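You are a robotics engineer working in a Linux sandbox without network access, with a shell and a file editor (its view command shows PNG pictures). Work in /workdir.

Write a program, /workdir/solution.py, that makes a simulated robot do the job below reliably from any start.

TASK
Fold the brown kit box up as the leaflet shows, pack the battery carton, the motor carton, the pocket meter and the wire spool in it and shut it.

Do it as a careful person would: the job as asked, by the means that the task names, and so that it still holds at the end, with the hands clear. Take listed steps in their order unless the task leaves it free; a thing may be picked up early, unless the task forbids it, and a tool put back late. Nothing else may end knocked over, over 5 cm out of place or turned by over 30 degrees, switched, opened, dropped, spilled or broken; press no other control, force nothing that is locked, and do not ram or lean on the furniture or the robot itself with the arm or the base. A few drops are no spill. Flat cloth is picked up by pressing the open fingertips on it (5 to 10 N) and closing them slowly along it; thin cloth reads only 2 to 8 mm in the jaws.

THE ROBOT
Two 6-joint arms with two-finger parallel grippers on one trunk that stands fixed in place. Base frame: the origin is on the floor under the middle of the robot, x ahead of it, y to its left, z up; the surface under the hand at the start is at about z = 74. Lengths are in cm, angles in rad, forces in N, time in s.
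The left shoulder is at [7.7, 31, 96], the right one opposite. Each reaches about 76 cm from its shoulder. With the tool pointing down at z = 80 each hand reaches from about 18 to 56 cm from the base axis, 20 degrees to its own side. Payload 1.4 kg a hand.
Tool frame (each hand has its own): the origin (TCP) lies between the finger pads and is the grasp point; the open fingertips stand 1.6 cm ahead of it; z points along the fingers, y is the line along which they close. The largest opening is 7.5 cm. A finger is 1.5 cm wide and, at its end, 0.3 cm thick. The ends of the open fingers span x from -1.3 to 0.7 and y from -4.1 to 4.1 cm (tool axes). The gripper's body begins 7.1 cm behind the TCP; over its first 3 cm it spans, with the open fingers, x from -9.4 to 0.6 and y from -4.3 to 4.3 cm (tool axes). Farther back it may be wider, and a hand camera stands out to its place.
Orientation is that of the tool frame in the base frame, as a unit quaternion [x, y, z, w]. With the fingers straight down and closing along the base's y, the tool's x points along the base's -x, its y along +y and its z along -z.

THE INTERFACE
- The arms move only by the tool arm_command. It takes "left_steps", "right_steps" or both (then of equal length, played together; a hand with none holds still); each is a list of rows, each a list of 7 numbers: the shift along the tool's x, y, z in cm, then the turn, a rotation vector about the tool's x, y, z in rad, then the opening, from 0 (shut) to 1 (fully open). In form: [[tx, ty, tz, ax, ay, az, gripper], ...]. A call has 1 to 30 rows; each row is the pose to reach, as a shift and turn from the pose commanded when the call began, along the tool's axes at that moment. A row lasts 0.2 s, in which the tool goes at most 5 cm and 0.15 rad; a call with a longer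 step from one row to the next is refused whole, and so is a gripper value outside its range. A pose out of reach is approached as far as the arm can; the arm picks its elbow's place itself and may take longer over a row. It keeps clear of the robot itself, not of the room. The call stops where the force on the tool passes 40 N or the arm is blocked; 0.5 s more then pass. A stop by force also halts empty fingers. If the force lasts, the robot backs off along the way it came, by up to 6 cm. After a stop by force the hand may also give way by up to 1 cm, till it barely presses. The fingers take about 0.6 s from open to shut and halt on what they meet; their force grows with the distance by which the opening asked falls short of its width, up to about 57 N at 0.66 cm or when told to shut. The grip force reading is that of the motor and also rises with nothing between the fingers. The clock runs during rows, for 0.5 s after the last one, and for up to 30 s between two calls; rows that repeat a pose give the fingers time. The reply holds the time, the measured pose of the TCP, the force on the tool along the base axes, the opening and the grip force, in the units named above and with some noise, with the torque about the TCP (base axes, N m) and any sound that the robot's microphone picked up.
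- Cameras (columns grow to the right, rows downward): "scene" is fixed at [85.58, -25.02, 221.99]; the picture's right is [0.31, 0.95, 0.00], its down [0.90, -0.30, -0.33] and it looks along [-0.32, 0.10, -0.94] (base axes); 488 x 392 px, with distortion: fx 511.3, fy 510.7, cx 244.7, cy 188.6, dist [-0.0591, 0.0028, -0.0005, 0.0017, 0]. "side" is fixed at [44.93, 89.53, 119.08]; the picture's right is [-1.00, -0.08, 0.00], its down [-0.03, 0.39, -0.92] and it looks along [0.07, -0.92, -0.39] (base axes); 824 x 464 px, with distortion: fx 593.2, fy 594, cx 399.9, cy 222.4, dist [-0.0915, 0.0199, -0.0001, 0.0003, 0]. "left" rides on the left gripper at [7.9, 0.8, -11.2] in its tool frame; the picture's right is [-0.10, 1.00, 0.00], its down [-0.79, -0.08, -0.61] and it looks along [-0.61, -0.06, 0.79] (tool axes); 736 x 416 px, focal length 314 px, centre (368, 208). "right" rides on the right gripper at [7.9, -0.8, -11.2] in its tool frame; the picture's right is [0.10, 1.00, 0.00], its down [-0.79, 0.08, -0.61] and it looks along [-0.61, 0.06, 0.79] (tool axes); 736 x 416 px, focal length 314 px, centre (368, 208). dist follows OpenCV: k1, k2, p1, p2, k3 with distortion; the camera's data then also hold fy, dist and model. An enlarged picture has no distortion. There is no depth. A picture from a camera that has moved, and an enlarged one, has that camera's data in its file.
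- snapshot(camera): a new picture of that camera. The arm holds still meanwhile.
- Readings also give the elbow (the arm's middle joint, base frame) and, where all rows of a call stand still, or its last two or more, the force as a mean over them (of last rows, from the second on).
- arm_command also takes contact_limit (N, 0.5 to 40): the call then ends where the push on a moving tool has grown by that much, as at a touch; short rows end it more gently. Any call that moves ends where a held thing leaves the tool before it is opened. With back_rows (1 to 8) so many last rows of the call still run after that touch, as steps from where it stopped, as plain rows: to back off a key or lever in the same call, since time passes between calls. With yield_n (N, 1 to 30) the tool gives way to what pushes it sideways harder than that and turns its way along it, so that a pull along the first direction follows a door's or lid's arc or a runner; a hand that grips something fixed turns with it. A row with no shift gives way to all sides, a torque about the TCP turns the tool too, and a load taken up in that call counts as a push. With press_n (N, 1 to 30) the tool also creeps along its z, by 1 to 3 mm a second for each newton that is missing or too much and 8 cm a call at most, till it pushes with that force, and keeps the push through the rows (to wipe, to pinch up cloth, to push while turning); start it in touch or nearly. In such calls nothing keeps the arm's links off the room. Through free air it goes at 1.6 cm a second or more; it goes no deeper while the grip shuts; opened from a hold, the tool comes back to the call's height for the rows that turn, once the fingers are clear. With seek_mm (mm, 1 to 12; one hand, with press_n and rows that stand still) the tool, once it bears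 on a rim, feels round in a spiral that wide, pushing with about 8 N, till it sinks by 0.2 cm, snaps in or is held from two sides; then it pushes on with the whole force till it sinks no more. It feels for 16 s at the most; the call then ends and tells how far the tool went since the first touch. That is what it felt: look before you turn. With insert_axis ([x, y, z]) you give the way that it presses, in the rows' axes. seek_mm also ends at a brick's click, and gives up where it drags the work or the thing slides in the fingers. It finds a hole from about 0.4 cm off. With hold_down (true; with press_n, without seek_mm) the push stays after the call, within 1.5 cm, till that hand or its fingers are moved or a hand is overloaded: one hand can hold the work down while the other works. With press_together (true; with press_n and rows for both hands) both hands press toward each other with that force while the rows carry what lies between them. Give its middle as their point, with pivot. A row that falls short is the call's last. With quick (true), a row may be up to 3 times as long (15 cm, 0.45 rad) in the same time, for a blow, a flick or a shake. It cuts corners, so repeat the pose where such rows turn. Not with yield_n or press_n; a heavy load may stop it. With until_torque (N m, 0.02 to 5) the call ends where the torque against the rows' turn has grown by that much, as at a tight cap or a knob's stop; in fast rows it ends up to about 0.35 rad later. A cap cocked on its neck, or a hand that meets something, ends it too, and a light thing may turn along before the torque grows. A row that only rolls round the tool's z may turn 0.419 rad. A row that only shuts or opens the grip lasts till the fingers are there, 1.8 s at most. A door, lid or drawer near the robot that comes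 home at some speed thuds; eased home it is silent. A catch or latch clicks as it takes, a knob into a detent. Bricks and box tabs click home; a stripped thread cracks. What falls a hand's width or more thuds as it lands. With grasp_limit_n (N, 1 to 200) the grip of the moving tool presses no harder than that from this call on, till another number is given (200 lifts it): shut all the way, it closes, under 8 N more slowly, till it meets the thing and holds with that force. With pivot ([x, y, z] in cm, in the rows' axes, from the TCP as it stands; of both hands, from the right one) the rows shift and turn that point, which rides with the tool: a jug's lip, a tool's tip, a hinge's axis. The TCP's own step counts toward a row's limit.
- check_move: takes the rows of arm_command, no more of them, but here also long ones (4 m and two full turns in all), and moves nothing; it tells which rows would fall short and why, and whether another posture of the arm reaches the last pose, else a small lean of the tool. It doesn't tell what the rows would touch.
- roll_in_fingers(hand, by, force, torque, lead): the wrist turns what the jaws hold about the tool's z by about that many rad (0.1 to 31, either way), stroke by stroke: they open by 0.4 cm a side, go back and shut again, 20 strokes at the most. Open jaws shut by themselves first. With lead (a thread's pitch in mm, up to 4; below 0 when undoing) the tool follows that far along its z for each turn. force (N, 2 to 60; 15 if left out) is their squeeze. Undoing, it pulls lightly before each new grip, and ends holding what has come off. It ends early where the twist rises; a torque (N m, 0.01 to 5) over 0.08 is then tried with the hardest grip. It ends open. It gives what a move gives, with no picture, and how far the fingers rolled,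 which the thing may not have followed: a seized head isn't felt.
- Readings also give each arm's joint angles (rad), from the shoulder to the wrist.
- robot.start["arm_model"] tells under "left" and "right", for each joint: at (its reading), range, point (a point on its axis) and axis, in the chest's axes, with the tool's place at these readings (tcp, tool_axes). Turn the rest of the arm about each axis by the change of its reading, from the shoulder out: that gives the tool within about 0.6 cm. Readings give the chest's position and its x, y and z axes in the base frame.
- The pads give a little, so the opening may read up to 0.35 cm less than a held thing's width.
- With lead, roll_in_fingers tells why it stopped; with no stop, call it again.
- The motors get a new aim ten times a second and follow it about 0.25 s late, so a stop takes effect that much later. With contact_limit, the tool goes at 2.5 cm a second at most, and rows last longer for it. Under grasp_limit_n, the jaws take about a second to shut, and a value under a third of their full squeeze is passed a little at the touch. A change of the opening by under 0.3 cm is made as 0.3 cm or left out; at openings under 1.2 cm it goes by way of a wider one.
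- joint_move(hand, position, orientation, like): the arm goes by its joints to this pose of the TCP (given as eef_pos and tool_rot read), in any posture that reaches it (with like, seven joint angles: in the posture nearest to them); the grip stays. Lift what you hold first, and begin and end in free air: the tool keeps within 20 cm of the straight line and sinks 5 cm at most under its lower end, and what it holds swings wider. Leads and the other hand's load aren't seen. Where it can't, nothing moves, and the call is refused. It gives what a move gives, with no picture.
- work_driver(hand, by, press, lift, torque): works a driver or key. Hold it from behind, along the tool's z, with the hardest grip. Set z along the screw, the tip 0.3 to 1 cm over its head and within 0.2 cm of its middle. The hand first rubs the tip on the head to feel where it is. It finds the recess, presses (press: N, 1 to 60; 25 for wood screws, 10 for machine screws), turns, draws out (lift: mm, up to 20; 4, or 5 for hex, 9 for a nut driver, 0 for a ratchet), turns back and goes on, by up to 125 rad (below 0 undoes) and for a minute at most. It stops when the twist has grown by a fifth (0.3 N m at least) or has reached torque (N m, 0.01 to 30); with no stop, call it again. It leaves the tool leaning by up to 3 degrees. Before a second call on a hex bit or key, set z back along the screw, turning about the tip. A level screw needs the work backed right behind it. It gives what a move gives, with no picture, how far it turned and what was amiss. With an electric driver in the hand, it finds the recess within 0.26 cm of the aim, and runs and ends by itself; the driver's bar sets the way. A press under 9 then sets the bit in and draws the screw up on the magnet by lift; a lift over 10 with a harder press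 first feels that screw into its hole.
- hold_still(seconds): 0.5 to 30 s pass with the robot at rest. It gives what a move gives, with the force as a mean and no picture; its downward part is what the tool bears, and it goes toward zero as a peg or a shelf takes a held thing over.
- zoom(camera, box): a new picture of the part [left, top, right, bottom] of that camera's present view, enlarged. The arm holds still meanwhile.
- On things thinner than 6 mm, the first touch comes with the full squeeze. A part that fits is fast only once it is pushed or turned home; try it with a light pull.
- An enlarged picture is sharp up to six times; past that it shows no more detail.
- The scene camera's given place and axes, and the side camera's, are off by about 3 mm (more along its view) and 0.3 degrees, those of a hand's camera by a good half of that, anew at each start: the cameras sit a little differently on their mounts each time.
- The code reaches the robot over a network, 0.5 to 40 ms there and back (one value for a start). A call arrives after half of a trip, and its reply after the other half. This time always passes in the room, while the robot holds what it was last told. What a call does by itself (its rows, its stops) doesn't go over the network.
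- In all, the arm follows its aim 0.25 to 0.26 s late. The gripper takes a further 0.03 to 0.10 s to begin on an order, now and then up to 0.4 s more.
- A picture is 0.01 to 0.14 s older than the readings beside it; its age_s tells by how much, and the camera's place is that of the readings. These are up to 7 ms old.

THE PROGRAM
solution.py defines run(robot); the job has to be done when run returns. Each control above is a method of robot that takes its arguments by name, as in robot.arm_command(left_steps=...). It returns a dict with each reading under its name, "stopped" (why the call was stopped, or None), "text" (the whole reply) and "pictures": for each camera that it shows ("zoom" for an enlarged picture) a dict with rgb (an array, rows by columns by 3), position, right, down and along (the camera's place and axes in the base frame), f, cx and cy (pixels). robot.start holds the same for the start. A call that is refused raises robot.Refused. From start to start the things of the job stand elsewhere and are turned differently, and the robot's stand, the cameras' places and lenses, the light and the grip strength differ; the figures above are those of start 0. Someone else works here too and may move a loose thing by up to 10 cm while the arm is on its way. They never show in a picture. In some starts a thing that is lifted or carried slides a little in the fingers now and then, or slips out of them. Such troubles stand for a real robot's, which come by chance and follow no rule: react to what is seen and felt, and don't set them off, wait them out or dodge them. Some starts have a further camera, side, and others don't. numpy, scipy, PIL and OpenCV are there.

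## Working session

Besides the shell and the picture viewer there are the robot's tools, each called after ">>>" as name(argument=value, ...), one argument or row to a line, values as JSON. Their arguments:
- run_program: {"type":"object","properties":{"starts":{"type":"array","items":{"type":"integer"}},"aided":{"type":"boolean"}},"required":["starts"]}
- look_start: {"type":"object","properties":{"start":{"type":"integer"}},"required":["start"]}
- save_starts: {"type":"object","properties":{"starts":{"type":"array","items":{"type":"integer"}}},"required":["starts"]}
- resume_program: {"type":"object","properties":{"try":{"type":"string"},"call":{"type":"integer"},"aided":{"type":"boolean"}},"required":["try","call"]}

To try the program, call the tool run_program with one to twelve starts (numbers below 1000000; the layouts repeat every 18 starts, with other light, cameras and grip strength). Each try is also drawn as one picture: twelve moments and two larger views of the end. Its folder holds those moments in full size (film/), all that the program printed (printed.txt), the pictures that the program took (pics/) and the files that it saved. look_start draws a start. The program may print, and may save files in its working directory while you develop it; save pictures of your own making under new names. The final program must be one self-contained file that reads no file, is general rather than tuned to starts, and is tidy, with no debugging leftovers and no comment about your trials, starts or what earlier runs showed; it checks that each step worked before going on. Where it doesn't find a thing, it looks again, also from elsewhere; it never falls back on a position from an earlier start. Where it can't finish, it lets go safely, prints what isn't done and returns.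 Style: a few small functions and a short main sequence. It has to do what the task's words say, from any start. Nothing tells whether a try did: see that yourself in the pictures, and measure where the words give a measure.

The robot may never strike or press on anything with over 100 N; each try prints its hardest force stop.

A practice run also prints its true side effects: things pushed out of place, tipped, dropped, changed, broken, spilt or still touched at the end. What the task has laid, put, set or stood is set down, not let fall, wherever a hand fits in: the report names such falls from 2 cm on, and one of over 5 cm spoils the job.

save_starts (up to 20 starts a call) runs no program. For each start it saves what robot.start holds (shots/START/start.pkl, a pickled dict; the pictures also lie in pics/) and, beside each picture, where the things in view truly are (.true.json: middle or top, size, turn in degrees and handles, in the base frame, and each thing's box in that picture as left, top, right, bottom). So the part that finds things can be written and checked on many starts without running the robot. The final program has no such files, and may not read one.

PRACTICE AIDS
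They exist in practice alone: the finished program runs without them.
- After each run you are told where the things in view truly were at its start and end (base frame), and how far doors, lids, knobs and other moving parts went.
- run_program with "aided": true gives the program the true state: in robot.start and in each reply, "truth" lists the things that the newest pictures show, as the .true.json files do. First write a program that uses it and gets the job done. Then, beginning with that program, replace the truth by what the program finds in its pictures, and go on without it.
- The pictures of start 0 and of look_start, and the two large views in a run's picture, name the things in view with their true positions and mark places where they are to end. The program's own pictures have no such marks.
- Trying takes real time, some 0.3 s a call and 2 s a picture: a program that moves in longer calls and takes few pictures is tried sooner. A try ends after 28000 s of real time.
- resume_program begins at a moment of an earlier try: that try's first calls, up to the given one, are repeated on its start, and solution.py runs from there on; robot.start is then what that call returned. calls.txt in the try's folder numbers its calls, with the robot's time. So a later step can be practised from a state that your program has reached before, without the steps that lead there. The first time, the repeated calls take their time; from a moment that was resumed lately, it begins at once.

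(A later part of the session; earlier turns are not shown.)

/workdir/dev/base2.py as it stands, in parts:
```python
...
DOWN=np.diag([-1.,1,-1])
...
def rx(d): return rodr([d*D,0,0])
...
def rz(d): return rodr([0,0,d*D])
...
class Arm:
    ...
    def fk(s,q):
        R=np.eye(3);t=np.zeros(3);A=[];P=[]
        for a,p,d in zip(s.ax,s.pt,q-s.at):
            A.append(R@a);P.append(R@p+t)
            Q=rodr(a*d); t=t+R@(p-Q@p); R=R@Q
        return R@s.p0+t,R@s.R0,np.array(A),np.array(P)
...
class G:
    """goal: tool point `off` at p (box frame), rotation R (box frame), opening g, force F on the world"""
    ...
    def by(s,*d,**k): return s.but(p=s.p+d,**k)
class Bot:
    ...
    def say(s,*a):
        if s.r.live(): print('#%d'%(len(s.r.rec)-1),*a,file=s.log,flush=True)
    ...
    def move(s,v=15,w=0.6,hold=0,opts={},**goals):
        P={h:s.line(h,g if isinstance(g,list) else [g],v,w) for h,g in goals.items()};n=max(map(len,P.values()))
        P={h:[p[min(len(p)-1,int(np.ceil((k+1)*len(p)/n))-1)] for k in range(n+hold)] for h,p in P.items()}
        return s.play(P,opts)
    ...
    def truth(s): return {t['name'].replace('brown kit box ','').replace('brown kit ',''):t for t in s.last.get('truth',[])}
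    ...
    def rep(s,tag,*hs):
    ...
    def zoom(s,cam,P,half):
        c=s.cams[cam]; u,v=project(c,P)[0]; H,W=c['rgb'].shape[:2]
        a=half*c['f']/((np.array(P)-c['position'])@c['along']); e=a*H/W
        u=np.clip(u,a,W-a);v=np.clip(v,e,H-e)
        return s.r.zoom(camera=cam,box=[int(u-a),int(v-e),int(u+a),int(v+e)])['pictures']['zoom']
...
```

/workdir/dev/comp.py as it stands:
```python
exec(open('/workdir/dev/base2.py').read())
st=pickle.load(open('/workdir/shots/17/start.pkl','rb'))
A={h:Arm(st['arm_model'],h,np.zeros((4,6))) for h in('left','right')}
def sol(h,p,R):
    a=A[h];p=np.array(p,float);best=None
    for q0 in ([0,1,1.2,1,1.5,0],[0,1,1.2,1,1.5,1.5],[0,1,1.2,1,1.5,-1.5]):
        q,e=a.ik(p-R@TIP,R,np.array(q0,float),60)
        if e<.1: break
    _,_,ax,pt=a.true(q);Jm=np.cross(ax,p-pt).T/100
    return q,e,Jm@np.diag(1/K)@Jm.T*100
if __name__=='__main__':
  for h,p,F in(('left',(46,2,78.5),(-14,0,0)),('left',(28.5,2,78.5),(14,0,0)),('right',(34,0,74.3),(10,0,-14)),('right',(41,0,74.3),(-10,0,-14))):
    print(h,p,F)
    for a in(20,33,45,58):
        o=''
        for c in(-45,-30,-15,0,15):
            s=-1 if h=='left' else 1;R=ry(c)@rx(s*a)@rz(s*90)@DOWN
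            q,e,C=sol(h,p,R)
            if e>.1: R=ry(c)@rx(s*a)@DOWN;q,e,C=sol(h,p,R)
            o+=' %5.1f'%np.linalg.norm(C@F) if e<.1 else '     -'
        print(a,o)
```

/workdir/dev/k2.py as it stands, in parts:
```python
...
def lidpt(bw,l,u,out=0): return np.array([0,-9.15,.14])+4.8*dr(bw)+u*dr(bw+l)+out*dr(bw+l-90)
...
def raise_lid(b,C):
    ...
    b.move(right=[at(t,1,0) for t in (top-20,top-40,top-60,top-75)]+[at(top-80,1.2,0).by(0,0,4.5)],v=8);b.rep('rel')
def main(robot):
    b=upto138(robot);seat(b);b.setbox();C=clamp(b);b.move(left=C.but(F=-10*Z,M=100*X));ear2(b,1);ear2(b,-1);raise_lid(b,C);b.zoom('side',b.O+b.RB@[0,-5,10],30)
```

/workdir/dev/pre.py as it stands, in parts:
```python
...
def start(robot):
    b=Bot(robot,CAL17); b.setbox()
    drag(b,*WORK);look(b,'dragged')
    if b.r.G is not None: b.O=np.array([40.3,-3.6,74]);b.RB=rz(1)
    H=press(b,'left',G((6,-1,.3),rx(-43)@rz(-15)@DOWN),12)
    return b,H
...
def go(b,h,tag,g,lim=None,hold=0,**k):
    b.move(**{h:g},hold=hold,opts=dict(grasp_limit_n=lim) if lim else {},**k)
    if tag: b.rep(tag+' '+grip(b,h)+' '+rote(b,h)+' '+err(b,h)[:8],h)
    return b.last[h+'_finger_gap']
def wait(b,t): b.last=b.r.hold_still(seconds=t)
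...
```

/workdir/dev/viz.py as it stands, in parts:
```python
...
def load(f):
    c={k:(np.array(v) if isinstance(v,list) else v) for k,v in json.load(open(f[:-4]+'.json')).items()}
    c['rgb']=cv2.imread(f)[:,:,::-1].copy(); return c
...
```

```bash
cd /workdir; python3 - <<'E'
import re
s=open('dev/pre.py').read()
import ast
t=ast.parse(s)
L=s.split('\n')
keep=['dyz','park','look','hop','go','wait','grip','rote','tip','Crease','start2','drag2','fold2','flatten2','sides4','ear','ears','holdfar','wall','vjaw','under','front3','upto107','upto138']
last={}
for n in t.body:
    if isinstance(n,(ast.FunctionDef,ast.ClassDef)): last[n.name]=n
    else: print('\n'.join(L[n.lineno-1:n.end_lineno]))
print(list(last))
for k in keep:
    n=last[k];print('\n'.join(L[n.lineno-1:n.end_lineno]))
E
cat dev/rec.py dev/dry.py
```

```text
VL=rx(-33)@rz(-90)@DOWN; VR=rx(33)@rz(90)@DOWN
VL=rx(-33)@rz(-90)@DOWN; VR=rx(33)@rz(90)@DOWN
WORK=(39,-7,0)
Z=np.array([0,0,1.])
X=np.array([1.,0,0]);Y=np.array([0,1.,0])
X=np.array([1.,0,0]);Y=np.array([0,1.,0])
['park', 'look', 'drag', 'press', 'start', 'tip', 'hop', 'lift', 'err', 'grip', 'rote', 'Mh', 'go', 'wait', 'Crease', 'sides', 'drag2', 'start2', 'other', 'hold', 'ear', 'ears', 'dyz', 'chain', 'upto96', 'roll', 'front1', 'fold2', 'flatten', 'sides2', 'flatten2', 'sides3', 'sides4', 'holdfar', 'precrease', 'pushover', 'upto125', 'wall', 'vjaw', 'front2', 'upto116', 'lift_front', 'upto107', 'under', 'front3', 'upto138']
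def dyz(t): return np.array([0,np.cos(t*D),np.sin(t*D)])
def park(b):
    at=lambda p:G((np.array(p)-b.O)@b.RB,b.RB.T@DOWN,0)
    up={h:b.cur(h,TIP).but(F=(0,0,0),M=(0,0,0)) for h in b.A}
    b.move(**{h:[u,u.but(p=(*u.p[:2],max(u.p[2],9))),at((32,28 if h=='left' else -48,90))] for h,u in up.items()},v=20,w=.7)
def look(b,tag):
    park(b);b.r.snapshot(camera='scene');b.move(left=b.cur('left'));b.rep(tag);b.setbox()
def hop(b,h,P,z=8,**k):
    c=b.cur(h,P.off).but(F=(0,0,0),M=(0,0,0));b.move(**{h:[c,c.but(p=(*c.p[:2],max(z,c.p[2]))),P.but(p=(*P.p[:2],max(z,P.p[2]))),P]},**k)
def go(b,h,tag,g,lim=None,hold=0,**k):
    b.move(**{h:g},hold=hold,opts=dict(grasp_limit_n=lim) if lim else {},**k)
    if tag: b.rep(tag+' '+grip(b,h)+' '+rote(b,h)+' '+err(b,h)[:8],h)
    return b.last[h+'_finger_gap']
def wait(b,t): b.last=b.r.hold_still(seconds=t)
def grip(b,h): return 'gap%.2f f%.1f'%(b.last[h+'_finger_gap'],b.last[h+'_finger_force'])
def rote(b,h): return 'r%.1f,%.1f,%.1f'%tuple(rvec(b.pose(h)[1]@b.goal(h)[1].T)@b.RB/D)
def tip(b,h):
    p,R=b.pose(h);return (p+R@b.A[h].off-b.O)@b.RB
class Crease:
    def __init__(s,b,h,at,out,L,R0,lean,k=0): s.__dict__.update(locals());s.at=np.array([*at,.28]);s.out=np.array(out,float);s.ax=np.cross(out,Z);s.tip=R0[:,0]*np.sign(R0[:,0]@np.cross(R0[:,1],Z))*0
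    def jaw(s,f,gap,P,M=0,shut=None,a=0,tilt=None):
        if tilt is None: tilt=5+s.k*max(0,f-10)
        R=rodr(s.ax*f*D)@s.R0@ry(-tilt)
        return G(s.at-a*s.out,R,(gap if shut is None else shut)/7.5,-P*Z+P*np.clip(f/200,0,.15)*s.lean,(.4 if tilt>0 else -.2,-np.sign(s.R0[:,1]@s.out)*gap/2,1.8),M*s.ax)
    def lift(s,top=35,z=7):
        b,h,jaw,L=s.b,s.h,s.jaw,s.L;W=L+2.5
        hop(b,h,jaw(8,W,0,a=1.3).by(0,0,1.5),z=z);b.move(**{h:jaw(-2,W,0,a=1.3).by(0,0,.8)})
        b.move(**{h:[jaw(-2,W,2,-W,a=1.3),jaw(-2,W,16,-8*W,a=1.3)]},v=4)
        go(b,h,'close',[jaw(-2.5,W-d,16,-8*(W-d),a=1.3-d/2) for d in np.arange(.4,2.5,.4)],30,1)
        go(b,h,'',[jaw(-3,L,26,-35),jaw(-3,L,26,-25,L-1)],18,3)
        go(b,h,'f20',[jaw(9,L,26,18,L-1),jaw(20,L,24,28,L-1)],w=.25)
        gap=go(b,h,'top',jaw(top,L,20,40,L-1),w=.4);wait(b,3)
        go(b,h,'open',[jaw(top,gap,10),jaw(top,L+.9,8),jaw(0,L+.9,8)])
    def fold(s,top,tilt,k):
        b,h,jaw,L=s.b,s.h,s.jaw,s.L
        for n in range(3):
            gap=go(b,h,'shut',[jaw(0,L+.9,22),jaw(0,L-.5,22,0,0)],20,8 if n else 3)
            if gap<L-1.6: break
            t=47+np.arccos(min(gap/L,1))/D;gap=go(b,h,'f47',[jaw(25,gap,18,25,0,tilt=5+15*k),jaw(47,gap,14,Mh(t)-15,0,tilt=5+37*k)],w=.4);wait(b,3)
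            go(b,h,'open',[jaw(47,gap,10,tilt=5+37*k),jaw(47,L+.9,8,tilt=5+37*k),jaw(0,L+.9,8)])
        go(b,h,'tilt',[jaw(0,gap,10,0,gap+1),jaw(0,gap+1,10,tilt=tilt)])
        go(b,h,'grip',[jaw(0,gap+1,18,tilt=tilt),jaw(0,.3,18,45,0,tilt=tilt)],200,3)
        for f in(25,45,top): go(b,h,'F%d'%f,jaw(f,.3,13,Mh(90+f)*.9,0,tilt=tilt),w=.4)
        wait(b,4);b.rep('held',h)
        go(b,h,'',[jaw(25,.3,10,25,0,tilt=tilt),jaw(0,.3,8,0,0,tilt=tilt),jaw(0,2,3,tilt=tilt)]);go(b,h,'up',jaw(5,3,0,tilt=max(tilt,15)).by(0,0,5.5))
def start2(robot):
    b=Bot(robot,CAL17); b.setbox()
    drag2(b,37,-6,0);look(b,'dragged')
    if b.r.G is not None: b.O=np.array([37,-6,74.]);b.RB=rz(0)
    return b
def drag2(b,x,y,yaw):
    P=G((0,-5,.3),DOWN,1);hop(b,'right',P.by(0,0,1),z=4);b.move(right=P.but(F=(0,0,-10)),v=4)
    O,RB=np.array([x,y,74.]),rz(yaw);E=P.but(p=(O+RB@P.p-b.O)@b.RB,R=b.RB.T@RB@DOWN,F=(0,0,-10))
    d=(E.p-P.p)/np.linalg.norm(E.p-P.p)*3.5;b.move(right=[P.but(F=E.F+d),E.but(F=E.F+d)],v=5,hold=1);b.rep('d','right')
    c=b.cur('right').but(p=tip(b,'right')*[1,1,0]+.3*Z,F=(0,0,-2));b.move(right=[c,c.by(0,0,3,F=(0,0,0))],v=6)
def fold2(s,top=35,k=0):
    b,h,jaw,L=s.b,s.h,s.jaw,s.L;tilt=5+k*(top-10)
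    for n in range(3):
        gap=go(b,h,'shut',[jaw(0,L+.9,22),jaw(0,L-.5,22,0,0)],20,8 if n else 3)
        if gap<L-1.6: break
        gap=go(b,h,'f47',[jaw(25,gap,18,20,0),jaw(45,gap,14,25,0)],w=.4);wait(b,3)
        go(b,h,'open',[jaw(45,gap,10),jaw(45,L+.9,8),jaw(0,L+.9,8)])
    go(b,h,'',[jaw(0,gap,10,0,gap+1),jaw(0,gap+1,10,tilt=tilt)])
    go(b,h,'grip',[jaw(0,gap+1,16,tilt=tilt),jaw(0,.3,16,30,0,tilt=tilt)],200,3)
    go(b,h,'twist',jaw(top,.3,12,50,0,tilt=tilt),w=.4);wait(b,3)
    go(b,h,'back',[jaw(0,.3,8,15,0,tilt=tilt),jaw(0,1.5,3,tilt=tilt),jaw(0,1.5,0,tilt=tilt).by(0,0,.5)])
    go(b,h,'up',jaw(5,3,0,tilt=max(tilt,15)).by(0,0,5.5))
def flatten2(b,sx,top=157,gap=1.6):
    h='right';T=[90,110,130,140,148,157]
    def at(t,k=1,g=0):
        gap=1.6;g=g or gap;c,s=-np.cos(t*D),np.sin(t*D);x=min(4.8*c+.14*s-gap,2.9*c/s-.14/s);z=2.9 if t<128 else min(2.9,x*s/c+.14/c)
        F=k*np.array([-sx*np.interp(t,T,[1.5,3.5,5,5.5,4.5,3.5] if sx>0 else [1.5,3.5,5,7,7,7]),0,-np.interp(t,T,[0,.5,2,10,17,23])])
        return G((sx*(8.65-x-gap/2),-3.5,z+.14),VR,g/7.5,F,(.3,0,1.8))
    hop(b,h,at(90,0,4).by(sx*1.3,0,0),z=6.5)
    H=G((-sx*3.5,4,.3),rx(-40)@rz(-90)@DOWN,.5,off=(.4,0,1.8));hop(b,'left',H.by(0,0,1),z=8);H=H.but(F=-16*Z);b.move(left=[H.but(F=-2*Z),H],v=4)
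    for ts in((90,100,110,120,130),(140,),(148,),(top,)):
        b.move(right=[at(t) for t in ts],v=4);b.rep('s%d'%ts[-1]+grip(b,h),h)
    wait(b,4);b.rep('w',h)
    b.move(right=[at(140,.5,2),at(120,.3,3),at(95,0,3),at(95,0,3).by(0,0,3.5)],v=5);b.rep('rel')
    b.move(left=[H.but(F=0*X),H.by(0,3,8,F=0*X)])
def sides4(b):
    hop(b,'left',G((-3,33,12),VL))
    for sx in(1,-1):
        k=0.1 if sx>0 else .85;c=Crease(b,'right',(sx*8.85,-4 if sx>0 else 6),sx*X,4.5,rz(90)@DOWN,X,k);c.lift(z=3 if sx>0 else 7);fold2(c,k=k);b.setbox()
    flatten2(b,-1);hop(b,'left',G((-3,33,12),VL));b.setbox()
def ear(b,h,sx,sy,top=135,r=4.2):
    o=other(h);H=G((sx*8.7,-sy*4.5,.3),ry(sx*3)@(VR if sy>0 else VL),.6,off=(.4,0,1.8))
    R=VL if sy>0 else VR;c=np.array([sx*8.9,sy*8.8,2.4])
    def at(t,gap=.7,k=1):
        d=np.array([-sx*np.sin(t*D),sy*np.cos(t*D),0]);n=np.array([sx*np.cos(t*D),sy*np.sin(t*D),0])
        return G(c+r*d+gap*n,R,0,-n*k*2)
    hop(b,o,H.by(sx*.6,0,.6),z=6.5);go(b,o,'hold',[H.but(g=0),H.but(g=0,F=(0,0,-10))],200,2,v=3)
    hop(b,h,at(-30,2,0),z=6.5)
    for t in range(45,top+1,45): b.move(**{h:[at(u) for u in range(t-45 if t>45 else -27,t+1,9)]},v=6);b.rep('ear%d'%t,h)
    wait(b,3);b.rep('w',h)
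    b.move(**{h:[at(t,1,0) for t in (top-20,top-40,top-60)]+[at(top-65,1.2,0).by(0,0,4.5)]},v=8)
    b.move(**{o:[H,H.by(sx*.5,0,6)]});b.rep('rel')
def ears(b):
    for h,sy in(('right',-1),('left',1)):
        b.setbox();hop(b,h,G((0,sy*18,10),VL if sy>0 else VR))
        for sx in(1,-1): b.setbox();ear(b,h,sx,sy)
def holdfar(b,y=0,N=18):
    h='right';R=ry(-2)@rx(43)@rz(90)@DOWN;s=np.sign(R[0,1])
    at=lambda gap,F:G((3.7,y,.3),R,gap/7.5,(0,0,-F),(.4,-s*gap/2,1.8))
    hop(b,h,at(7.5,0).by(0,0,1),z=8);b.move(right=[at(7.5,2),at(7.5,N)],v=4)
    go(b,h,'holdfar',[at(g,N) for g in(7,6.5,6,5.5,5.1)],200,2);return at(5.1,N)
def wall(t,w,psi,a,out=.14): return np.array([0,9.15,.14])+4.82*dyz(t)+.69*dyz(t+w)+a*dyz(t+psi)+out*dyz(t+psi-90)
def vjaw(T,beta,gap,F,M=0,x=1): return G(T+x*X,rx(beta-90)@DOWN,gap/7.5,F,(.1,gap/2,1.8),M*X)
def under(b):
    h='right';R=ry(-3)@VR
    W=G((-8.75,2,2.3),R,.4,off=(.2,0,1.8));P=vjaw(np.array([0,17.6,.3]),32,0,0*X)
    hop(b,'left',P.by(0,5,.8),z=8)
    hop(b,h,W,z=7);go(b,h,'gripwall',W.but(g=0),25,3)
    go(b,h,'raised',W.by(0,0,2.8,g=0),v=5,hold=1)
    b.move(left=[P.by(0,3,.3),P.but(F=-Z)],v=5);b.rep('under','left')
    b.zoom('side',b.O+b.RB@[0,10,3],14)
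    go(b,h,'down',W.by(0,0,.7,g=0),v=4);go(b,h,'open',W.by(0,0,.7),hold=1)
def front3(b,H):
    h='left';O=np.array([0,9.15,.14])
    def step(tag,gs,v=4,w=.4,hold=0): b.move(left=gs,right=H.but(F=H.F-.5*gs[-1].F[1]*Y),v=v,w=w,hold=hold);b.rep(tag+' '+grip(b,h)+' '+rote(b,h),h)
    def lead(t,k=1):
        gap=np.interp(t,[20,70],[0,4.4]);psi=np.interp(t,[0,15],[0,10]);L=wall(t,psi/2,psi,3.0,.2);F=k*np.interp(t,[0,10],[1,4])*dyz(t+psi+90)
        return vjaw(L-gap*dyz(122),32,gap,F,np.cross(gap*dyz(122),F)[0])
    for t in(30,60,90): step('t%d'%t,[lead(u) for u in range(t-20,t+1,10)])
    def pinch(psi,k=1):
        w=min(psi-10,95);a=3.3;L=wall(90,w,psi,a)
        if L[2]<2.2: a=(wall(90,w,psi,0)[2]-2.2)/-dyz(90+psi)[2];L=wall(90,w,psi,a)
        T=np.array([0,9.33,min(4.3,L[2])]);e=L-T;beta=np.degrees(np.arctan2(e[2],e[1]))%360-90
        FL=k*34/(a+.5)*dyz(psi+180);zT=4.3 if beta<89 else 4.8;FT=-Y*max(0,(36-np.cross(L-O,FL)[0])/(zT-.14))
        return vjaw(T,beta,np.linalg.norm(e),FL+FT,np.cross(e,FL)[0]-FT[1]*(zT-T[2]))
    for psi in(35,55,75,95,115,135):
        step('psi%d'%psi,[pinch(psi-10),pinch(psi)])
        if psi in(95,135): b.zoom('side',b.O+b.RB@[0,10,3],14)
    low=lambda z,gap,F,M=0:vjaw(np.array([0,9.4,z]),90,gap,-F*Z-2*Y,M+F*gap/2)
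    step('l1',[low(2,3.6,12,12)]);step('l2',[low(1,3.9,18,12),low(.3,3.9,18,12)],hold=2)
    step('l3',[low(.3,3,6,8),low(.4,2.3,2,4)])
    P=low(.45,1,0);go(b,h,'shut',P.but(g=0),200,4);b.say(b.last['text'][-400:-200].replace('\n',' '))
    go(b,h,'ease',P.but(g=0,F=-2*Y-2*Z),10,6)
    go(b,h,'open',G((1,8.5,1),DOWN,.5));b.move(left=G((1,8.5,8),DOWN,.5));b.rep('up');b.zoom('side',b.O+b.RB@[0,10,3],14)
def upto107(robot):
    b=start2(robot);sides4(b);look(b,'sides');ears(b);look(b,'ears');return b
def upto138(robot):
    b=upto107(robot);under(b);front3(b,holdfar(b));return b
class Rec:
    """dev only: records replies; replays the first N of an earlier try when resuming"""
    def __init__(s,robot,resume):
        s.r=robot;s.Refused=robot.Refused;s.rec=[robot.start];s.old=[];s.G=robot.G if type(robot).__name__=='Fake' else None
        if resume and s.G is None: s.old=pickle.load(open(resume[0],'rb'))[:resume[1]+1];s.rec=s.old[:1]
        s.start=s.rec[0]
    def __getattr__(s,n):
        def f(**k):
            r=s.old[len(s.rec)] if len(s.rec)<len(s.old) else getattr(s.r,n)(**k)
            s.rec.append(r);return r
        return f
    def live(s): return len(s.rec)>=len(s.old)
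def run(robot):
    R=Rec(robot,RESUME)
    try: main(R)
    except RuntimeError as e:
        if R.G is not None: raise
        print('ERR',e)
    finally:
        if R.G is None: pickle.dump(R.rec,open('rec.pkl','wb'))
"""Kinematic dry run of solution.py: python3 dev/dry.py START"""
import sys,pickle,json,os,numpy as np,runpy
def spheres(A,q,g):
    p,R,ax,P=A.fk(q);S=[];h=g*3.75
    for s in(-1,1):
        for x,y,z,r in((.1,.1,1.3,.4),(-.3,.3,0,.9),(-1,.5,-2,1.3),(-.5,1,-4.5,1.3),(-3,1,-4.3,1.3),(-6,1,-5.8,1.2),(-8.3,1,-6.3,1.2),(-.5,1,-6.3,1.2)): S.append((*(p+R@[x,s*(h+y),z]),r))
        for x in(-.9,-4.4,-8): S.append((*(p+R@[x,s*2.8,-8]),1.7))
    for z in(-10,-13,-16,-19): S.append((*(p+R@[-4.4,0,z]),3))
    for x,r in((1,.9),(3,.9),(5,.9),(8.6,1.9)): S.append((*(p+R@[x,(.8 if A.h=='left' else -.8)*x/8,-12]),r))
    W=p+R@[-4.4,0,-16.6];u=(P[4]-W)/np.linalg.norm(P[4]-W)
    for t in(4,7): S.append((*(W+u*t),3))
    S.append((*((P[3]+P[4])/2),3.2))
    for t in np.linspace(0,1,7): S.append((*(P[3]+(P[2]-P[3])*t),4))
    for t in np.linspace(0,.7,5): S.append((*(P[2]+(P[1]-P[2])*t),4))
    return np.array(S)
NM=['finger']*8+['body']*3+['finger']*8+['body']*3+['motor']*4+['bracket']*3+['cam']+['wrist']*3+['fore']*7+['upper']*5
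WORST=[99,'']
def gaps(SL,SR):
    d=(np.linalg.norm(SL[:,None,:3]-SR[None,:,:3],axis=2)-SL[:,None,3]-SR[None,:,3]);i,j=np.unravel_index(d.argmin(),d.shape);d=d.min()
    if d<WORST[0]: WORST[:]=d,f'L {NM[i]} {SL[i].round(0)} R {NM[j]} {SR[j].round(0)}'
    f=lambda S:(np.linalg.norm(np.maximum(np.abs(S[:-5,:3]-[6,0,85.5])-[11.5,42,3.8],0),axis=1)-S[:-5,3]).min()
    t=lambda S:(np.delete(S,[0,1,11,12],0)@[0,0,1,-1]).min()-74
    return d,f(SL),f(SR),t(SL),t(SR)
class Fake:
    class Refused(Exception): pass
    def __init__(s,st,ns):
        s.start=pickle.load(open(f'/workdir/shots/{st}/start.pkl','rb'));d={}
        for c in s.start['pictures']:
            for t in json.load(open(f'/workdir/shots/{st}/pics/000_{c}.true.json'))['things']: d[t['name']]=t
        s.start['truth']=list(d.values());s.n=0;s.G=[]
        s.A={h:ns['Arm'](s.start['arm_model'],h,np.zeros((4,6))) for h in('left','right')};s.ns=ns
    def reply(s):
        r=dict(s.start);r['text']=''
        for h,A in s.A.items(): r[h+'_joint angles']=np.insert(A.q,2,0).tolist();r[h+'_finger_gap']=A.g*7.5
        return r
    def arm_command(s,**kw):
        s.n+=1;hs=[h for h in s.A if h+'_steps' in kw];st={h:s.A[h].fk(s.A[h].q)[:2] for h in hs};G=[]
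        for i in range(len(kw[hs[0]+'_steps'])):
            for h in hs:
                A=s.A[h];r=np.array(kw[h+'_steps'][i]);p,R=st[h];p0,R0=A.fk(A.q)[:2];p,R=p+R@r[:3],R@s.ns['rodr'](r[3:6])
                if np.linalg.norm(p-p0)>5 or np.linalg.norm(s.ns['rvec'](R@R0.T))>.15: print('call',s.n,'row too long',i)
                A.q,e=A.ik(p,R,A.q);A.g=r[6]
            G.append(gaps(*[spheres(A,A.q,A.g) for A in s.A.values()]))
        G=np.min(G,0)
        s.G.append([s.n,*G])
        return s.reply()
    def zoom(s,**k): s.n+=1;return dict(s.start,pictures={'zoom':s.start['pictures']['scene']})
    def snapshot(s,**k): s.n+=1;return s.start
    def hold_still(s,**k): s.n+=1;return s.reply()
if __name__=='__main__':
    ns=runpy.run_path('/workdir/solution.py');os.chdir('/workdir/tmp');F=Fake(int(sys.argv[1]),ns)
    try: ns['run'](F)
    finally:
        G=np.array(F.G);print(WORST[1])
        for i,n in enumerate('arm-arm plateL plateR tableL tableR'.split(),1): k=G[:,i].argmin();print(n,'min %.1f at call %d;'%(G[k,i],G[k,0]),'calls under:',G[G[:,i]<(1.5 if i<4 else .3),0].astype(int)[:12])
    os.system('grep "IK short" log.txt | head -5')
```

```bash
cd /workdir; ./L 074; cat tmp/t6.py; cat dev/feas.py
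```

```text
/workdir/runs/074_start17
#161 held gap0.86 f53.4 r1.3,-0.6,0.1 err 3.9  b~4 FW=90 L=3 B-0.2,0.2,-0.0 y-5 t0 |l 0.2,9.2,1.03 e0.2,0.4,0.1 F-3,-0,10
#162 r b~20 L=19 LF=3 B-0.3,0.3,-0.0 y-5 t0 |r -2.6,-28.7,12.78 e0.0,-0.4,0.8 F2,-4,-1 |l 0.0,9.2,0.94 e0.0,0.4,0.0 F3,-3,14
#163 r b~29 L=26 B-0.3,0.3,-0.0 y-5 t0 |r -3.3,-22.6,15.06 e-0.3,0.0,0.6 F-2,0,2 |l 0.1,9.3,0.94 e0.1,0.5,0.0 F2,-2,15
#164 r b~37 LF=1 B-0.3,0.3,-0.0 y-5 t0 |r -3.3,-17.8,12.37 e-0.3,-0.1,0.6 F0,-2,2 |l 0.1,9.1,0.97 e0.1,0.3,0.1 F-0,-1,15
#165 r b~53 BW=52 L=24 B-0.3,0.3,-0.0 y-5 t0 |r -3.6,-13.4,10.55 e-0.6,0.0,0.2 F-4,-1,-0 |l 0.1,9.1,0.93 e0.1,0.3,0.0 F2,-1,14
#166 r b~73 BW=73 B-0.3,0.3,-0.0 y-5 t0 |r -3.5,-9.8,10.05 e-0.5,0.2,0.3 F-1,-2,1 |l 0.0,9.0,0.93 e0.0,0.2,0.0 F1,1,13
#167 r b~91 BW=91 L=28 B-0.3,0.3,-0.0 y-5 t0 |r -3.5,-6.7,8.83 e-0.5,-0.0,0.0 F-3,-3,2 |l -0.0,9.0,0.88 e-0.0,0.2,-0.0 F-0,2,15
#170 left b~40 L=11 B-0.3,0.3,-0.0 y-5 t0 |l 0.1,9.3,0.97 e0.1,0.5,0.1 F-1,-0,12
__name__="x";exec(open("/workdir/dev/feas.py").read())
X,Y,Z=np.eye(3)
def dr(t): return np.array([0,-np.cos(t*D),np.sin(t*D)])
def wing(sx,th,e,tau,sg):
    u=dr(e);n=dr(e+90);w=sx*X*np.cos(th*D)+n*np.sin(th*D)
    z=-(u*np.cos(tau*D)+w*np.sin(tau*D));x=sg*(-w*np.cos(tau*D)+u*np.sin(tau*D))
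    return np.array([sx*8.23,-9.15,.14])+4.8*dr(46)+13.5*u+2.8*w,np.array([x,np.cross(z,x),z]).T
for O in([38,-3,74],[33,-3,74],[38,5,74]):
 for e in(45,62,80):
  for sx,sg,tau in((1,1,0),(1,1,25),(-1,1,0),(-1,1,25),(-1,-1,45)):
    ok=[th for th in range(0,181,10) for p,R in[wing(sx,th,e,tau,sg)] for m in[marg('right',p+O,R)] if m and m[0]>2 and m[2]>1.5]
    print(O[:2],e,'sx',sx,'sg',sg,'tau',tau,ok[:1],ok[-1:],len(ok),end=' | ' if (sx,sg)!=(-1,-1) else '\n') if 0 else print(('%s e%d '%(O[:2],e) if(sx,tau)==(1,0) else ''),'(%d,%d,%d):%s-%s'%(sx,sg,tau,ok[:1],ok[-1:]),end='\n' if sg<0 else ' ')
exec(open('/workdir/dev/comp.py').read().split("if __name__")[0])
import sys;sys.path.insert(0,'/workdir/dev')
from dry import spheres
def marg(h,p,R,off=TIP,F=(0,0,0),M=(0,0,0),g=0):
    a=A[h];p=np.array(p,float)
    for q0 in ([0,1,1.2,1,1.5,0],[0,1,1.2,1,1.5,1.5],[0,1,1.2,1,1.5,-1.5]):
        q,e=a.ik(p-R@off,R,np.array(q0,float),60)
        if e<.1: break
    if e>.1: return None
    _,_,ax,pt=a.true(q);qc=q+(np.cross(ax,p-pt)@F+ax@M)/100/K
    m=np.min([np.minimum(x-a.lim[:,0],a.lim[:,1]-x)/D for x in(q,qc)],0)
    S=spheres(a,q,g);S2=spheres(a,qc,g)
    pl=min((np.linalg.norm(np.maximum(np.abs(s[:-5,:3]-[6,0,85.5])-[11.5,42,3.8],0),axis=1)-s[:-5,3]).min() for s in(S,S2))
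    low=(np.delete(S,[0,1,2,11,12,13],0)@[0,0,1,-1]).min()-74
    return m.min(),m.argmin()+1,pl,low,np.linalg.norm(a.fk(qc)[0]-a.fk(q)[0])
def fmt(r): return '      -        ' if r is None else '%3.0f/J%d p%2.0f l%2.0f o%1.0f'%(r[0],r[1],min(r[2],99),r[3],r[4])
if __name__=='__main__':
  print(A['right'].lim/D)
  for s,x in((1,46),(-1,29)):
    for y in(-15,-5,5):
      for a in(0,15,30,42):
        print(s,y,a,' | '.join(fmt(marg('right',(x,y,74.3),ry(-s*f)@rx(a)@rz(90)@DOWN,F=(0,0,-25 if f<40 else -12))) for f in(-3,20,35,50,63)))
```

```bash
cd /workdir; ls runs/074_start17 runs/074_start17/pics | head -40; cat dev/viz.py; cat dev/cals.py; ./L 074 3 >/dev/null
```

```text
runs/074_start17:
calls.txt
film
film.png
log.txt
pics
printed.txt
rec.pkl
solution.py

runs/074_start17/pics:
216_zoom.json
216_zoom.png
218_zoom.json
218_zoom.png
import json,cv2,numpy as np,glob,sys
sys.path.insert(0,'/workdir/dev')
from base0 import project,rz
def load(f):
    c={k:(np.array(v) if isinstance(v,list) else v) for k,v in json.load(open(f[:-4]+'.json')).items()}
    c['rgb']=cv2.imread(f)[:,:,::-1].copy(); return c
def ortho(c,O,R,xr,yr,s,z=0):
    xs=np.arange(xr[0],xr[1],1/s);ys=np.arange(yr[1],yr[0],-1/s)
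    X,Y=np.meshgrid(xs,ys);P=O+np.c_[X.ravel(),Y.ravel(),np.full(X.size,z)]@R.T
    uv=project(c,P).astype(np.float32).reshape(*X.shape,2)
    im=cv2.remap(c['rgb'],uv[...,0],uv[...,1],cv2.INTER_CUBIC)
    H,W=c['rgb'].shape[:2]
    return im,(uv[...,0]>1)&(uv[...,0]<W-2)&(uv[...,1]>1)&(uv[...,1]<H-2)
def sheet(files,out,cols=3,scale=1.0,gain=None):
    ims=[cv2.imread(f) for f in files]
    h=max(i.shape[0] for i in ims);w=max(i.shape[1] for i in ims)
    o=[]
    for f,i in zip(files,ims):
        if gain: i=(255*(i/255.)**gain).astype(np.uint8)
        c=np.zeros((h,w,3),np.uint8);c[:i.shape[0],:i.shape[1]]=i
        c=cv2.resize(c,None,fx=scale,fy=scale,interpolation=cv2.INTER_AREA if scale<1 else cv2.INTER_CUBIC)
        cv2.putText(c,f.split('/')[-1][:-4],(3,14),0,.5,(0,255,255),1);o.append(c)
    while len(o)%cols:o.append(o[0]*0)
    cv2.imwrite(out,np.vstack([np.hstack(o[k:k+cols]) for k in range(0,len(o),cols)]))
CAL14= [[[-0.19, 0.422, 0.752, 0.074, -0.127, 0.772], [0.081, -0.444, -0.046, -0.586, 0.832, -0.624], [-0.0, 0.438, -0.153, 0.665, 0.606, -0.006], [-0.054, -1.422, -0.175, 0.783, 0.124, 0.051]], [[0.307, -0.325, 0.421, -0.09, 0.821, -0.974], [-0.766, -0.468, 0.074, 0.181, 0.496, 0.631], [0.0, 0.489, 0.248, 0.485, 0.33, 0.009], [0.087, -0.942, -0.192, 0.675, 0.032, -0.473]]]
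CAL17= [[[0.472, -0.526, 0.866, -2.848, 1.508, 1.716], [-1.061, -0.766, 0.318, 0.85, 0.053, -0.423], [-0.0, 0.771, -0.323, 0.545, 0.673, 0.011], [-0.055, -1.067, 0.443, -0.919, -0.406, 0.184]], [[-0.404, 0.84, -0.12, 3.181, -2.541, 6.245], [0.229, -1.734, -1.132, -0.359, -0.47, -0.119], [0.0, 0.031, 1.0, 0.426, 0.602, 0.019], [0.312, -0.809, 0.409, 2.332, 1.415, -0.083]]]
CAL2= [[[-0.177, -0.439, 0.497, -2.462, -1.001, -0.147], [-0.378, 0.503, -0.19, -0.356, 0.635, 0.314], [0.0, 0.679, -0.401, 0.821, 0.51, 0.001], [-0.033, -0.878, -0.145, -1.663, 0.058, 0.105]], [[0.271, 0.156, -0.084, 1.655, 1.562, -1.222], [0.445, -0.402, 0.249, -0.466, -0.111, 1.119], [-0.0, 0.221, 1.044, 0.573, 0.626, 0.002], [0.119, -0.909, -0.278, 1.855, -0.41, -0.797]]]
```

View /workdir/tmp/a.png

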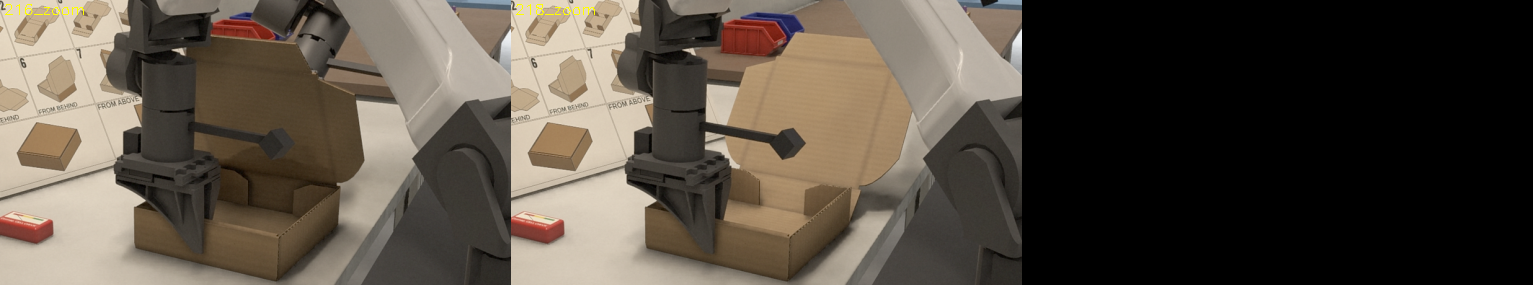

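```bash
cd /workdir; python3 - <<'E'
import pickle,numpy as np
np.set_printoptions(precision=3,suppress=True,linewidth=200)
s=pickle.load(open('shots/17/start.pkl','rb'))
m=s['arm_model']['right']
for k in m: print(k,np.array(m[k]).tolist())
m=s['arm_model']['left']
for k in ('at','range','point'): print(k,np.array(m[k]).tolist())
E
cat dev/comp.py | head -20
```

```text
at [0.80041, 0.36285, 0.0, 1.50639, 1.27479, 1.57446, 0.79971]
range [[-2.58309, 3.01942], [-1.53589, 2.05949], [0.0, 0.0], [0.03491, 3.05433], [-1.53589, 1.53589], [0.03491, 3.10669], [-2.05949, 2.05949]]
point [[6.0, -30.0, -4.09], [7.39, -28.56, 0.0], [7.39, -28.56, 0.0], [13.92, -21.84, 24.68], [31.45, -3.77, 23.22], [34.19, -0.95, 15.81], [31.45, -3.8, 12.29]]
axis [[0.0, 0.0, 1.0], [-0.7176, 0.6965, 0.0], [0.0, 0.0, 0.0], [-0.7176, 0.6965, 0.0], [-0.7176, 0.6965, 0.0], [-0.6965, -0.7176, 0.0023], [0.0011, -0.0042, -1.0]]
slides [False, False, False, False, False, False, False]
tcp [27.06, -3.86, -0.82]
tool_axes [[-1.0, -0.0006, -0.0011], [-0.0006, 1.0, -0.0042], [0.0011, -0.0042, -1.0]]
at [0.18221, 0.10228, 0.0, 1.82561, 1.20777, 1.56294, 0.18029]
range [[-2.58309, 3.01942], [-1.53589, 2.05949], [0.0, 0.0], [0.03491, 3.05433], [-1.53589, 1.53589], [0.03491, 3.10669], [-2.05949, 2.05949]]
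point [[6.0, 30.0, -4.09], [7.97, 29.63, 0.0], [7.97, 29.63, 0.0], [10.62, 29.15, 26.26], [35.26, 24.6, 23.32], [39.18, 23.88, 15.94], [35.32, 24.57, 12.39]]
exec(open('/workdir/dev/base2.py').read())
st=pickle.load(open('/workdir/shots/17/start.pkl','rb'))
A={h:Arm(st['arm_model'],h,np.zeros((4,6))) for h in('left','right')}
def sol(h,p,R):
    a=A[h];p=np.array(p,float);best=None
    for q0 in ([0,1,1.2,1,1.5,0],[0,1,1.2,1,1.5,1.5],[0,1,1.2,1,1.5,-1.5]):
        q,e=a.ik(p-R@TIP,R,np.array(q0,float),60)
        if e<.1: break
    _,_,ax,pt=a.true(q);Jm=np.cross(ax,p-pt).T/100
    return q,e,Jm@np.diag(1/K)@Jm.T*100
if __name__=='__main__':
  for h,p,F in(('left',(46,2,78.5),(-14,0,0)),('left',(28.5,2,78.5),(14,0,0)),('right',(34,0,74.3),(10,0,-14)),('right',(41,0,74.3),(-10,0,-14))):
    print(h,p,F)
    for a in(20,33,45,58):
        o=''
        for c in(-45,-30,-15,0,15):
            s=-1 if h=='left' else 1;R=ry(c)@rx(s*a)@rz(s*90)@DOWN
            q,e,C=sol(h,p,R)
            if e>.1: R=ry(c)@rx(s*a)@DOWN;q,e,C=sol(h,p,R)
            o+=' %5.1f'%np.linalg.norm(C@F) if e<.1 else '     -'
```

```bash
cd /workdir; cat > dev/aik.py <<'E'
exec(open('/workdir/dev/base2.py').read())
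X,Y,Z=np.eye(3)
LIM=np.array([[-2.58309,3.01942],[-1.53589,2.05949],[.03491,3.05433],[-1.53589,1.53589],[.03491,3.10669],[-2.05949,2.05949]])
def aik(h,p,R):
    """p (...,3) TCP, R (...,3,3) -> q, margin (deg), wrist"""
    W=p-R@np.array([4.39,0,16.64])-[6,30 if h=='left' else -30,96]
    q1=np.arctan2(W[...,1],W[...,0]);e=np.stack([np.cos(q1),np.sin(q1),0*q1],-1);n=np.stack([-np.sin(q1),np.cos(q1),0*q1],-1)
    z=R[...,2];dot=lambda a,b:(a*b).sum(-1)
    phi=np.arctan2(dot(z,e),z[...,2])%(2*np.pi);q5=np.pi/2-np.arcsin(np.clip(dot(z,n),-1,1))
    r=dot(W,e)-2-7.4*np.sin(phi);v=W[...,2]-7.4*np.cos(phi);c=(r*r+v*v-26.4**2-25.22**2)/(2*26.4*25.22)
    k=np.arccos(np.clip(c,-1,1));q2=np.arctan2(r,v)-np.arctan2(25.22*np.sin(k),26.4+25.22*np.cos(k));q3=k+.2405;q4=phi-q2-q3
    a5=e*np.cos(phi)[...,None]-Z*np.sin(phi)[...,None]
    q6=np.arctan2(-dot(a5,R[...,1]),dot(a5,R[...,0]))
    q=np.stack([q1,q2,q3,q4,q5,q6],-1);m=np.minimum(q-LIM[:,0],LIM[:,1]-q)/D
    m[...,2]=np.minimum(m[...,2],np.where(c<1,k/D-20,-99))
    return q,m
if __name__=='__main__':
    st=pickle.load(open('/workdir/shots/17/start.pkl','rb'))
    for h in('left','right'):
        A=Arm(st['arm_model'],h,np.zeros((4,6)))
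        for q in([.3,.5,1.4,.8,1.2,.5],[-.3,.9,1.1,-.4,2.2,-1.5]):
            p,R=A.fk(np.array(q))[:2];print(aik(h,p,R)[0]-q)
E
python3 dev/aik.py
```

```text
[-0.6  -0.    0.   -0.    0.74 -1.  ]
[ 0.6  -0.    0.   -0.   -1.26  3.  ]
[-0. -0.  0. -0.  0.  0.]
[-0. -0.  0. -0. -0. -0.]
```

```bash
cd /workdir; cat > tmp/t7.py <<'E'
__name__='x';exec(open('/workdir/dev/aik.py').read())
def dr(t): return np.array([0,-np.cos(t*D),np.sin(t*D)])
def wing(sx,th,e,tau,sg,u0=13.5):
    u=dr(e);n=dr(e+90);w=sx*X*np.cos(th*D)+n*np.sin(th*D)
    z=-(u*np.cos(tau*D)+w*np.sin(tau*D));x=sg*(-w*np.cos(tau*D)+u*np.sin(tau*D))
    R=np.array([x,np.cross(z,x),z]).T
    return np.array([sx*8.23,-9.15,.14])+4.8*dr(min(e-10,88))+u0*u+2.5*w-1.8*z,R
TH=np.arange(0,171,10);E=np.arange(30,121,10)
for h in('right','left'):
 for sx in(1,-1):
  for sg,tau in((1,0),(1,20),(1,35),(1,50),(1,90),(-1,50),(-1,90)):
    P=[[wing(sx,t,e,tau,sg) for e in E] for t in TH];p=np.array([[a[0] for a in r] for r in P]);R=np.array([[a[1] for a in r] for r in P])
    o=''
    for O,yaw in(((38,-3),0),((38,-3),-20),((38,-3),20),((33,-3),0),((38,7),0),((38,7),-20)):
        B=rz(yaw);q,m=aik(h,p@B.T+[*O,74],B@R);ok=(m.min(-1)>3).any(1)
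        o+=' '+''.join('#' if k else '.' for k in ok)
    print(h[0],'%2d %2d %2d'%(sx,sg,tau),o)
E
python3 tmp/t7.py
```

```text
r  1  1  0  ################.. ################## ...........##..... ################.. ################.. ##################
r  1  1 20  .......##########. ################## ..........#####... .....############# ......###########. ##################
r  1  1 35  .......##########. ....############## .........######... ......############ .......##########. ..################
r  1  1 50  ........#########. ......############ .........######... .......##########. ........#########. .....#############
r  1  1 90  .........#######.. ........#########. .........######... ........########.. ..........#######. .........#########
r  1 -1 50  .......########### .....############# .........######### .......########### .......########### ...........#######
r  1 -1 90  ........########## ..............#### .........######### ........#########. ..........######## .................#
r -1  1  0  .################# ################## ..################ ################## .################# ##################
r -1  1 20  ################## ################## ..############.... ################## ################## ##################
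r -1  1 35  ###############... ################## ..###########..... #################. #################. ##################
r -1  1 50  ##############.... ################## ..##########...... ###############... ###############... ##################
r -1  1 90  ..###########..... #############..... .....#######...... #############..... .##########....... .###########......
r -1 -1 50  ##############.... ##....######...... ############...... ################.. #############..... #.................
r -1 -1 90  ..#########....... .................. ....########...... .................. ##................ ..................
l  1  1  0  ...######......... .........##....... #######........... #########......... ##########........ ......######......
l  1  1 20  ......###......... .........##....... ..#####........... ....#####......... .....#####........ ........####......
l  1  1 35  ......###......... .........#........ ...####........... .....###.......... .......###........ .........###......
l  1  1 50  .......#.......... .........#........ ....###........... ......##.......... .......###........ .........##.......
l  1  1 90  .................. .................. .................. .................. .......#.......... ........##........
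l  1 -1 50  .......########### .........######### ....############## ......############ .......########### .........#########
l  1 -1 90  .......########### .........######### ......############ .......########### .......########### .........#########
l -1  1  0  #..........####### .........######### ##............#### #...........###### ..........######## .......###########
l -1  1 20  #..........####### ........#########. ###..........##### ##..........###### #........######### #.....###########.
l -1  1 35  ##.........######. .........#####.... ###..........##### ##..........###### ##........#######. #......#######....
l -1  1 50  ##..........###... .........####..... ###...........#### ##..........####.. ##........####.... #......######.....
l -1  1 90  .............#.... ...........##..... .................. .............#.... ............##.... ..........###.....
l -1 -1 50  ###############... #############..... #################. ###############... ##############.... #############.....
l -1 -1 90  .#############.... ############...... ..#############... .#############.... ##############.... #############.....
```

```bash
cd /workdir; cat > tmp/t8.py <<'E'
exec(open('/workdir/tmp/t7.py').read().split("TH=")[0])
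TH=np.arange(0,171,10);E=np.arange(30,91,10)
for O,yaw in(((38,-3),-20),((38,0),-30),((38,3),-40),((34,3),-30)):
  print(O,yaw,'   far tau 10,20,30 | near tau 10,20,30')
  for j,e in enumerate(E):
    o='e%2d'%e
    for sx in(1,-1):
      for tau in(10,20,30):
        P=[wing(sx,t,e,tau,1) for t in TH];p=np.array([a[0] for a in P]);R=np.array([a[1] for a in P])
        B=rz(yaw);q,m=aik('right',p@B.T+[*O,74],B@R)
        o+=' '+''.join('#' if k.min()>8 else '+' if k.min()>3 else str(k.argmin()+1) for k in m)
    print(o)
E
python3 tmp/t8.py
```

```text
(38, -3) -20    far tau 10,20,30 | near tau 10,20,30
e30 ############+66666 4+############6666 4444###########+66 366666+########### 336223+########### 133223+###########
e40 ##############6666 +##############666 4444+###########66 666++############# 222++############# 333+##############
e50 ##############+666 ###############+66 44444+##########+6 6+################ 3+################ 3+################
e60 ###############+66 ++++############66 4444444+#########6 ################## ################## ##################
e70 ################66 4444444+#########6 443334444+#######6 ################## ################## ##################
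e80 ++4444++#########6 4433334444+######6 33333333344+#####+ ################## ###########+++#### #######++44444444+
e90 433333334444+####+ 3333333333444####+ 3333333333344+#### #########++++++### #####++4444444444+ ####+4444444444444
(38, 0) -30    far tau 10,20,30 | near tau 10,20,30
e30 ##############+366 ##############3333 ##############3332 33333333333+++#### 333333+++######### #+++##############
e40 ################+6 ################33 ################33 333++############# 3++############### ##################
e50 #################6 ################## ################## ################## ################## ##################
e60 #################+ ################## #++++############# ################## ################## ##################
e70 ################## ####+############# +44444444+######## ################## ################## ##################
e80 ####+++########### +444444444++###### 444333333444+##### ################## ########+++++##### #####+444444444+##
e90 4444333344444+#### 43333333333444+### 333333333333444### #####+++44444++### ###+444444444444++ ##+444443333444444
(38, 3) -40    far tau 10,20,30 | near tau 10,20,30
e30 ##########++333332 ############+33333 ##############+333 ####++++++33333333 ############++3333 ################++
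e40 ###############+33 ################+3 #################3 ###############++3 #################+ ##################
e50 ################## ################## ################## ################## ################## ##################
e60 ################## ################## ################## ################## ################## ##################
e70 ################## ################## ###++4444++####### ################## ################## ######+++++#######
e80 ################## ##+44444444++##### +4444433344444#### ################## ####++44444++##### ##+44444444444+###
e90 ++444444444444+### 444333333333444+## 4433333333333444+# ##+44444444444++## #444433333334444+# +4443333333333444#
(34, 3) -30    far tau 10,20,30 | near tau 10,20,30
e30 ############+33333 ############+33332 #############+3332 333333333333333333 ######+++++++++++# ##################
e40 ###############+33 ###############+33 ################33 ++##############++ ################## ##################
e50 ################## ################## ################## ################## ################## ##################
e60 ################## ################## ################## ################## ################## ##################
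e70 ################## ################## #++44444++######## ################## ################## ##################
e80 ################## #++4444444+####### 444444444444+##### ################## #######+++++###### ####+444444444+###
e90 +44444444444++#### 44443333334444+### 443333333333444+## ####+++44444+++### ##+4444444444444+# #+444443333344444+
```

```bash
cd /workdir; python3 - <<'E'
s=open('dev/k2.py').read()
s=s.replace('def main(robot):','def upto170(robot):').replace("raise_lid(b,C);b.zoom('side',b.O+b.RB@[0,-5,10],30)","b.H=raise_lid(b,C);b.C=C;return b")
open('dev/pre.py','a').write('\n'+s+'\n')
E
cat > dev/k3.py <<'E'
def carry(b,x,y,yaw):
    C=b.C;b.move(left=C.by(0,0,.4));b.O=np.array([x,y,74.]);b.RB=rz(yaw)
    b.move(left=[C.by(0,0,.4),C,b.H],v=10,w=.5,hold=1);b.rep('carried','left')
def lidang(b,d=(40,11)):
    if b.r.G is not None: return d
    T=b.truth();v=(np.array(T['lid']['pivot'])-b.O)@b.RB;return np.degrees(np.arctan2(v[2]-.14,-v[1]-9.15)),T['lid']['now']
def wing(b,sx,bw,l,top=152,tau=20):
    h='right';u=dr(bw+l);n=dr(bw+l+90)
    def at(t,gap=0,M=0,back=0):
        w=sx*X*np.cos(t*D)+n*np.sin(t*D);z=-(u*np.cos(tau*D)+w*np.sin(tau*D));x=-w*np.cos(tau*D)+u*np.sin(tau*D)
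        return G(lidpt(bw,l,13.5)+sx*8.23*X+2.5*w-back*z,np.array([x,np.cross(z,x),z]).T,gap/7.5,M=M*np.cross(sx*X,n))
    b.move(right=[at(0,5,0,7),at(0,5)]);go(b,h,'grip',at(0),200,3);b.zoom('side',b.O+b.RB@lidpt(bw,l,12),25)
    for ts in((10,20,30),(45,60,75,90),(105,120,135),(top,)): go(b,h,'t%d'%ts[-1],[at(t,0,35) for t in ts],w=.6);b.rep('','left')
    wait(b,3);b.zoom('side',b.O+b.RB@lidpt(bw,l,12),25)
    b.move(right=[at(135,0,25),at(115,0,10),at(95),at(92,2.5)],hold=2);go(b,h,'out',at(92,2.5,0,8))
    return at
def main(robot):
    b=upto170(robot);b.move(right=G((0,-38,24),rx(40)@DOWN,0));carry(b,40,1,-30);a=lidang(b);b.say(a)
    at=wing(b,1,*a);a=lidang(b);b.say(a);wing(b,-1,*a);b.zoom('side',b.O+b.RB@[0,-10,10],30)
E
./mk k3 17 074 170; tail -30 tmp/log.txt | cut -c1-150 | grep -i "far\|short"
```

```text
L body [44. -3. 80.  2.] R finger [44. -7. 80.  1.]
arm-arm min 1.3 at call 119; calls under: [119 120]
plateL min 1.3 at call 86; calls under: [86]
plateR min 2.2 at call 27; calls under: []
tableL min -2.6 at call 43; calls under: [43 44 45 46 47 49 50 57 58 59 60 61]
tableR min -5.9 at call 13; calls under: [ 2  3 11 12 13 14 15 17 18 19 20 21]
Traceback (most recent call last):
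RuntimeError: IK short right 0.78 [-0.73  0.59  1.47  1.52  0.72 -0.58] at [ -2.   -33.94  19.8 ]
```

```bash
cd /workdir; sed -i 's/b.move(right=G((0,-38,24),rx(40)@DOWN,0));//; s/b.move(right=\[at(0,5,0,7),at(0,5)\])/b.move(right=[at(0,5,0,10),at(0,5)])/' dev/k3.py; ./mk k3 17 074 170; tail -30 tmp/log.txt | cut -c1-150 | grep -i "far\|short"
```

```text
L body [44. -3. 80.  2.] R finger [44. -7. 80.  1.]
arm-arm min 1.3 at call 119; calls under: [119 120]
plateL min 1.3 at call 86; calls under: [86]
plateR min 2.2 at call 27; calls under: []
tableL min -2.6 at call 43; calls under: [43 44 45 46 47 49 50 57 58 59 60 61]
tableR min -5.9 at call 13; calls under: [ 2  3 11 12 13 14 15 17 18 19 20 21]
Traceback (most recent call last):
RuntimeError: IK short right 0.78 [-0.36  0.61  1.34  1.52  0.85 -0.08] at [ 14.15 -27.24  21.02]
```

```bash
cd /workdir; python3 - <<'E'
s=open('dev/k3.py').read()
s=s.replace("b.move(right=[at(0,5,0,10),at(0,5)])","P=at(0,5,0,5).by(2*sx,0,0);b.move(right=[P.by(*(-sx*4*n)),P,at(0,5)])").replace("at(92,2.5,0,8)","at(92,2.5,0,5.5)")
open('dev/k3.py','w').write(s)
E
./mk k3 17 074 170; tail -30 tmp/log.txt | cut -c1-150 | grep -i "far\|short"
```

```text
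L body [44. -3. 80.  2.] R finger [44. -7. 80.  1.]
arm-arm min 1.3 at call 119; calls under: [119 120]
plateL min 1.3 at call 86; calls under: [86]
plateR min -1.3 at call 171; calls under: [171 172 174 175]
tableL min -2.6 at call 43; calls under: [43 44 45 46 47 49 50 57 58 59 60 61]
tableR min -5.9 at call 13; calls under: [ 2  3 11 12 13 14 15 17 18 19 20 21]
```

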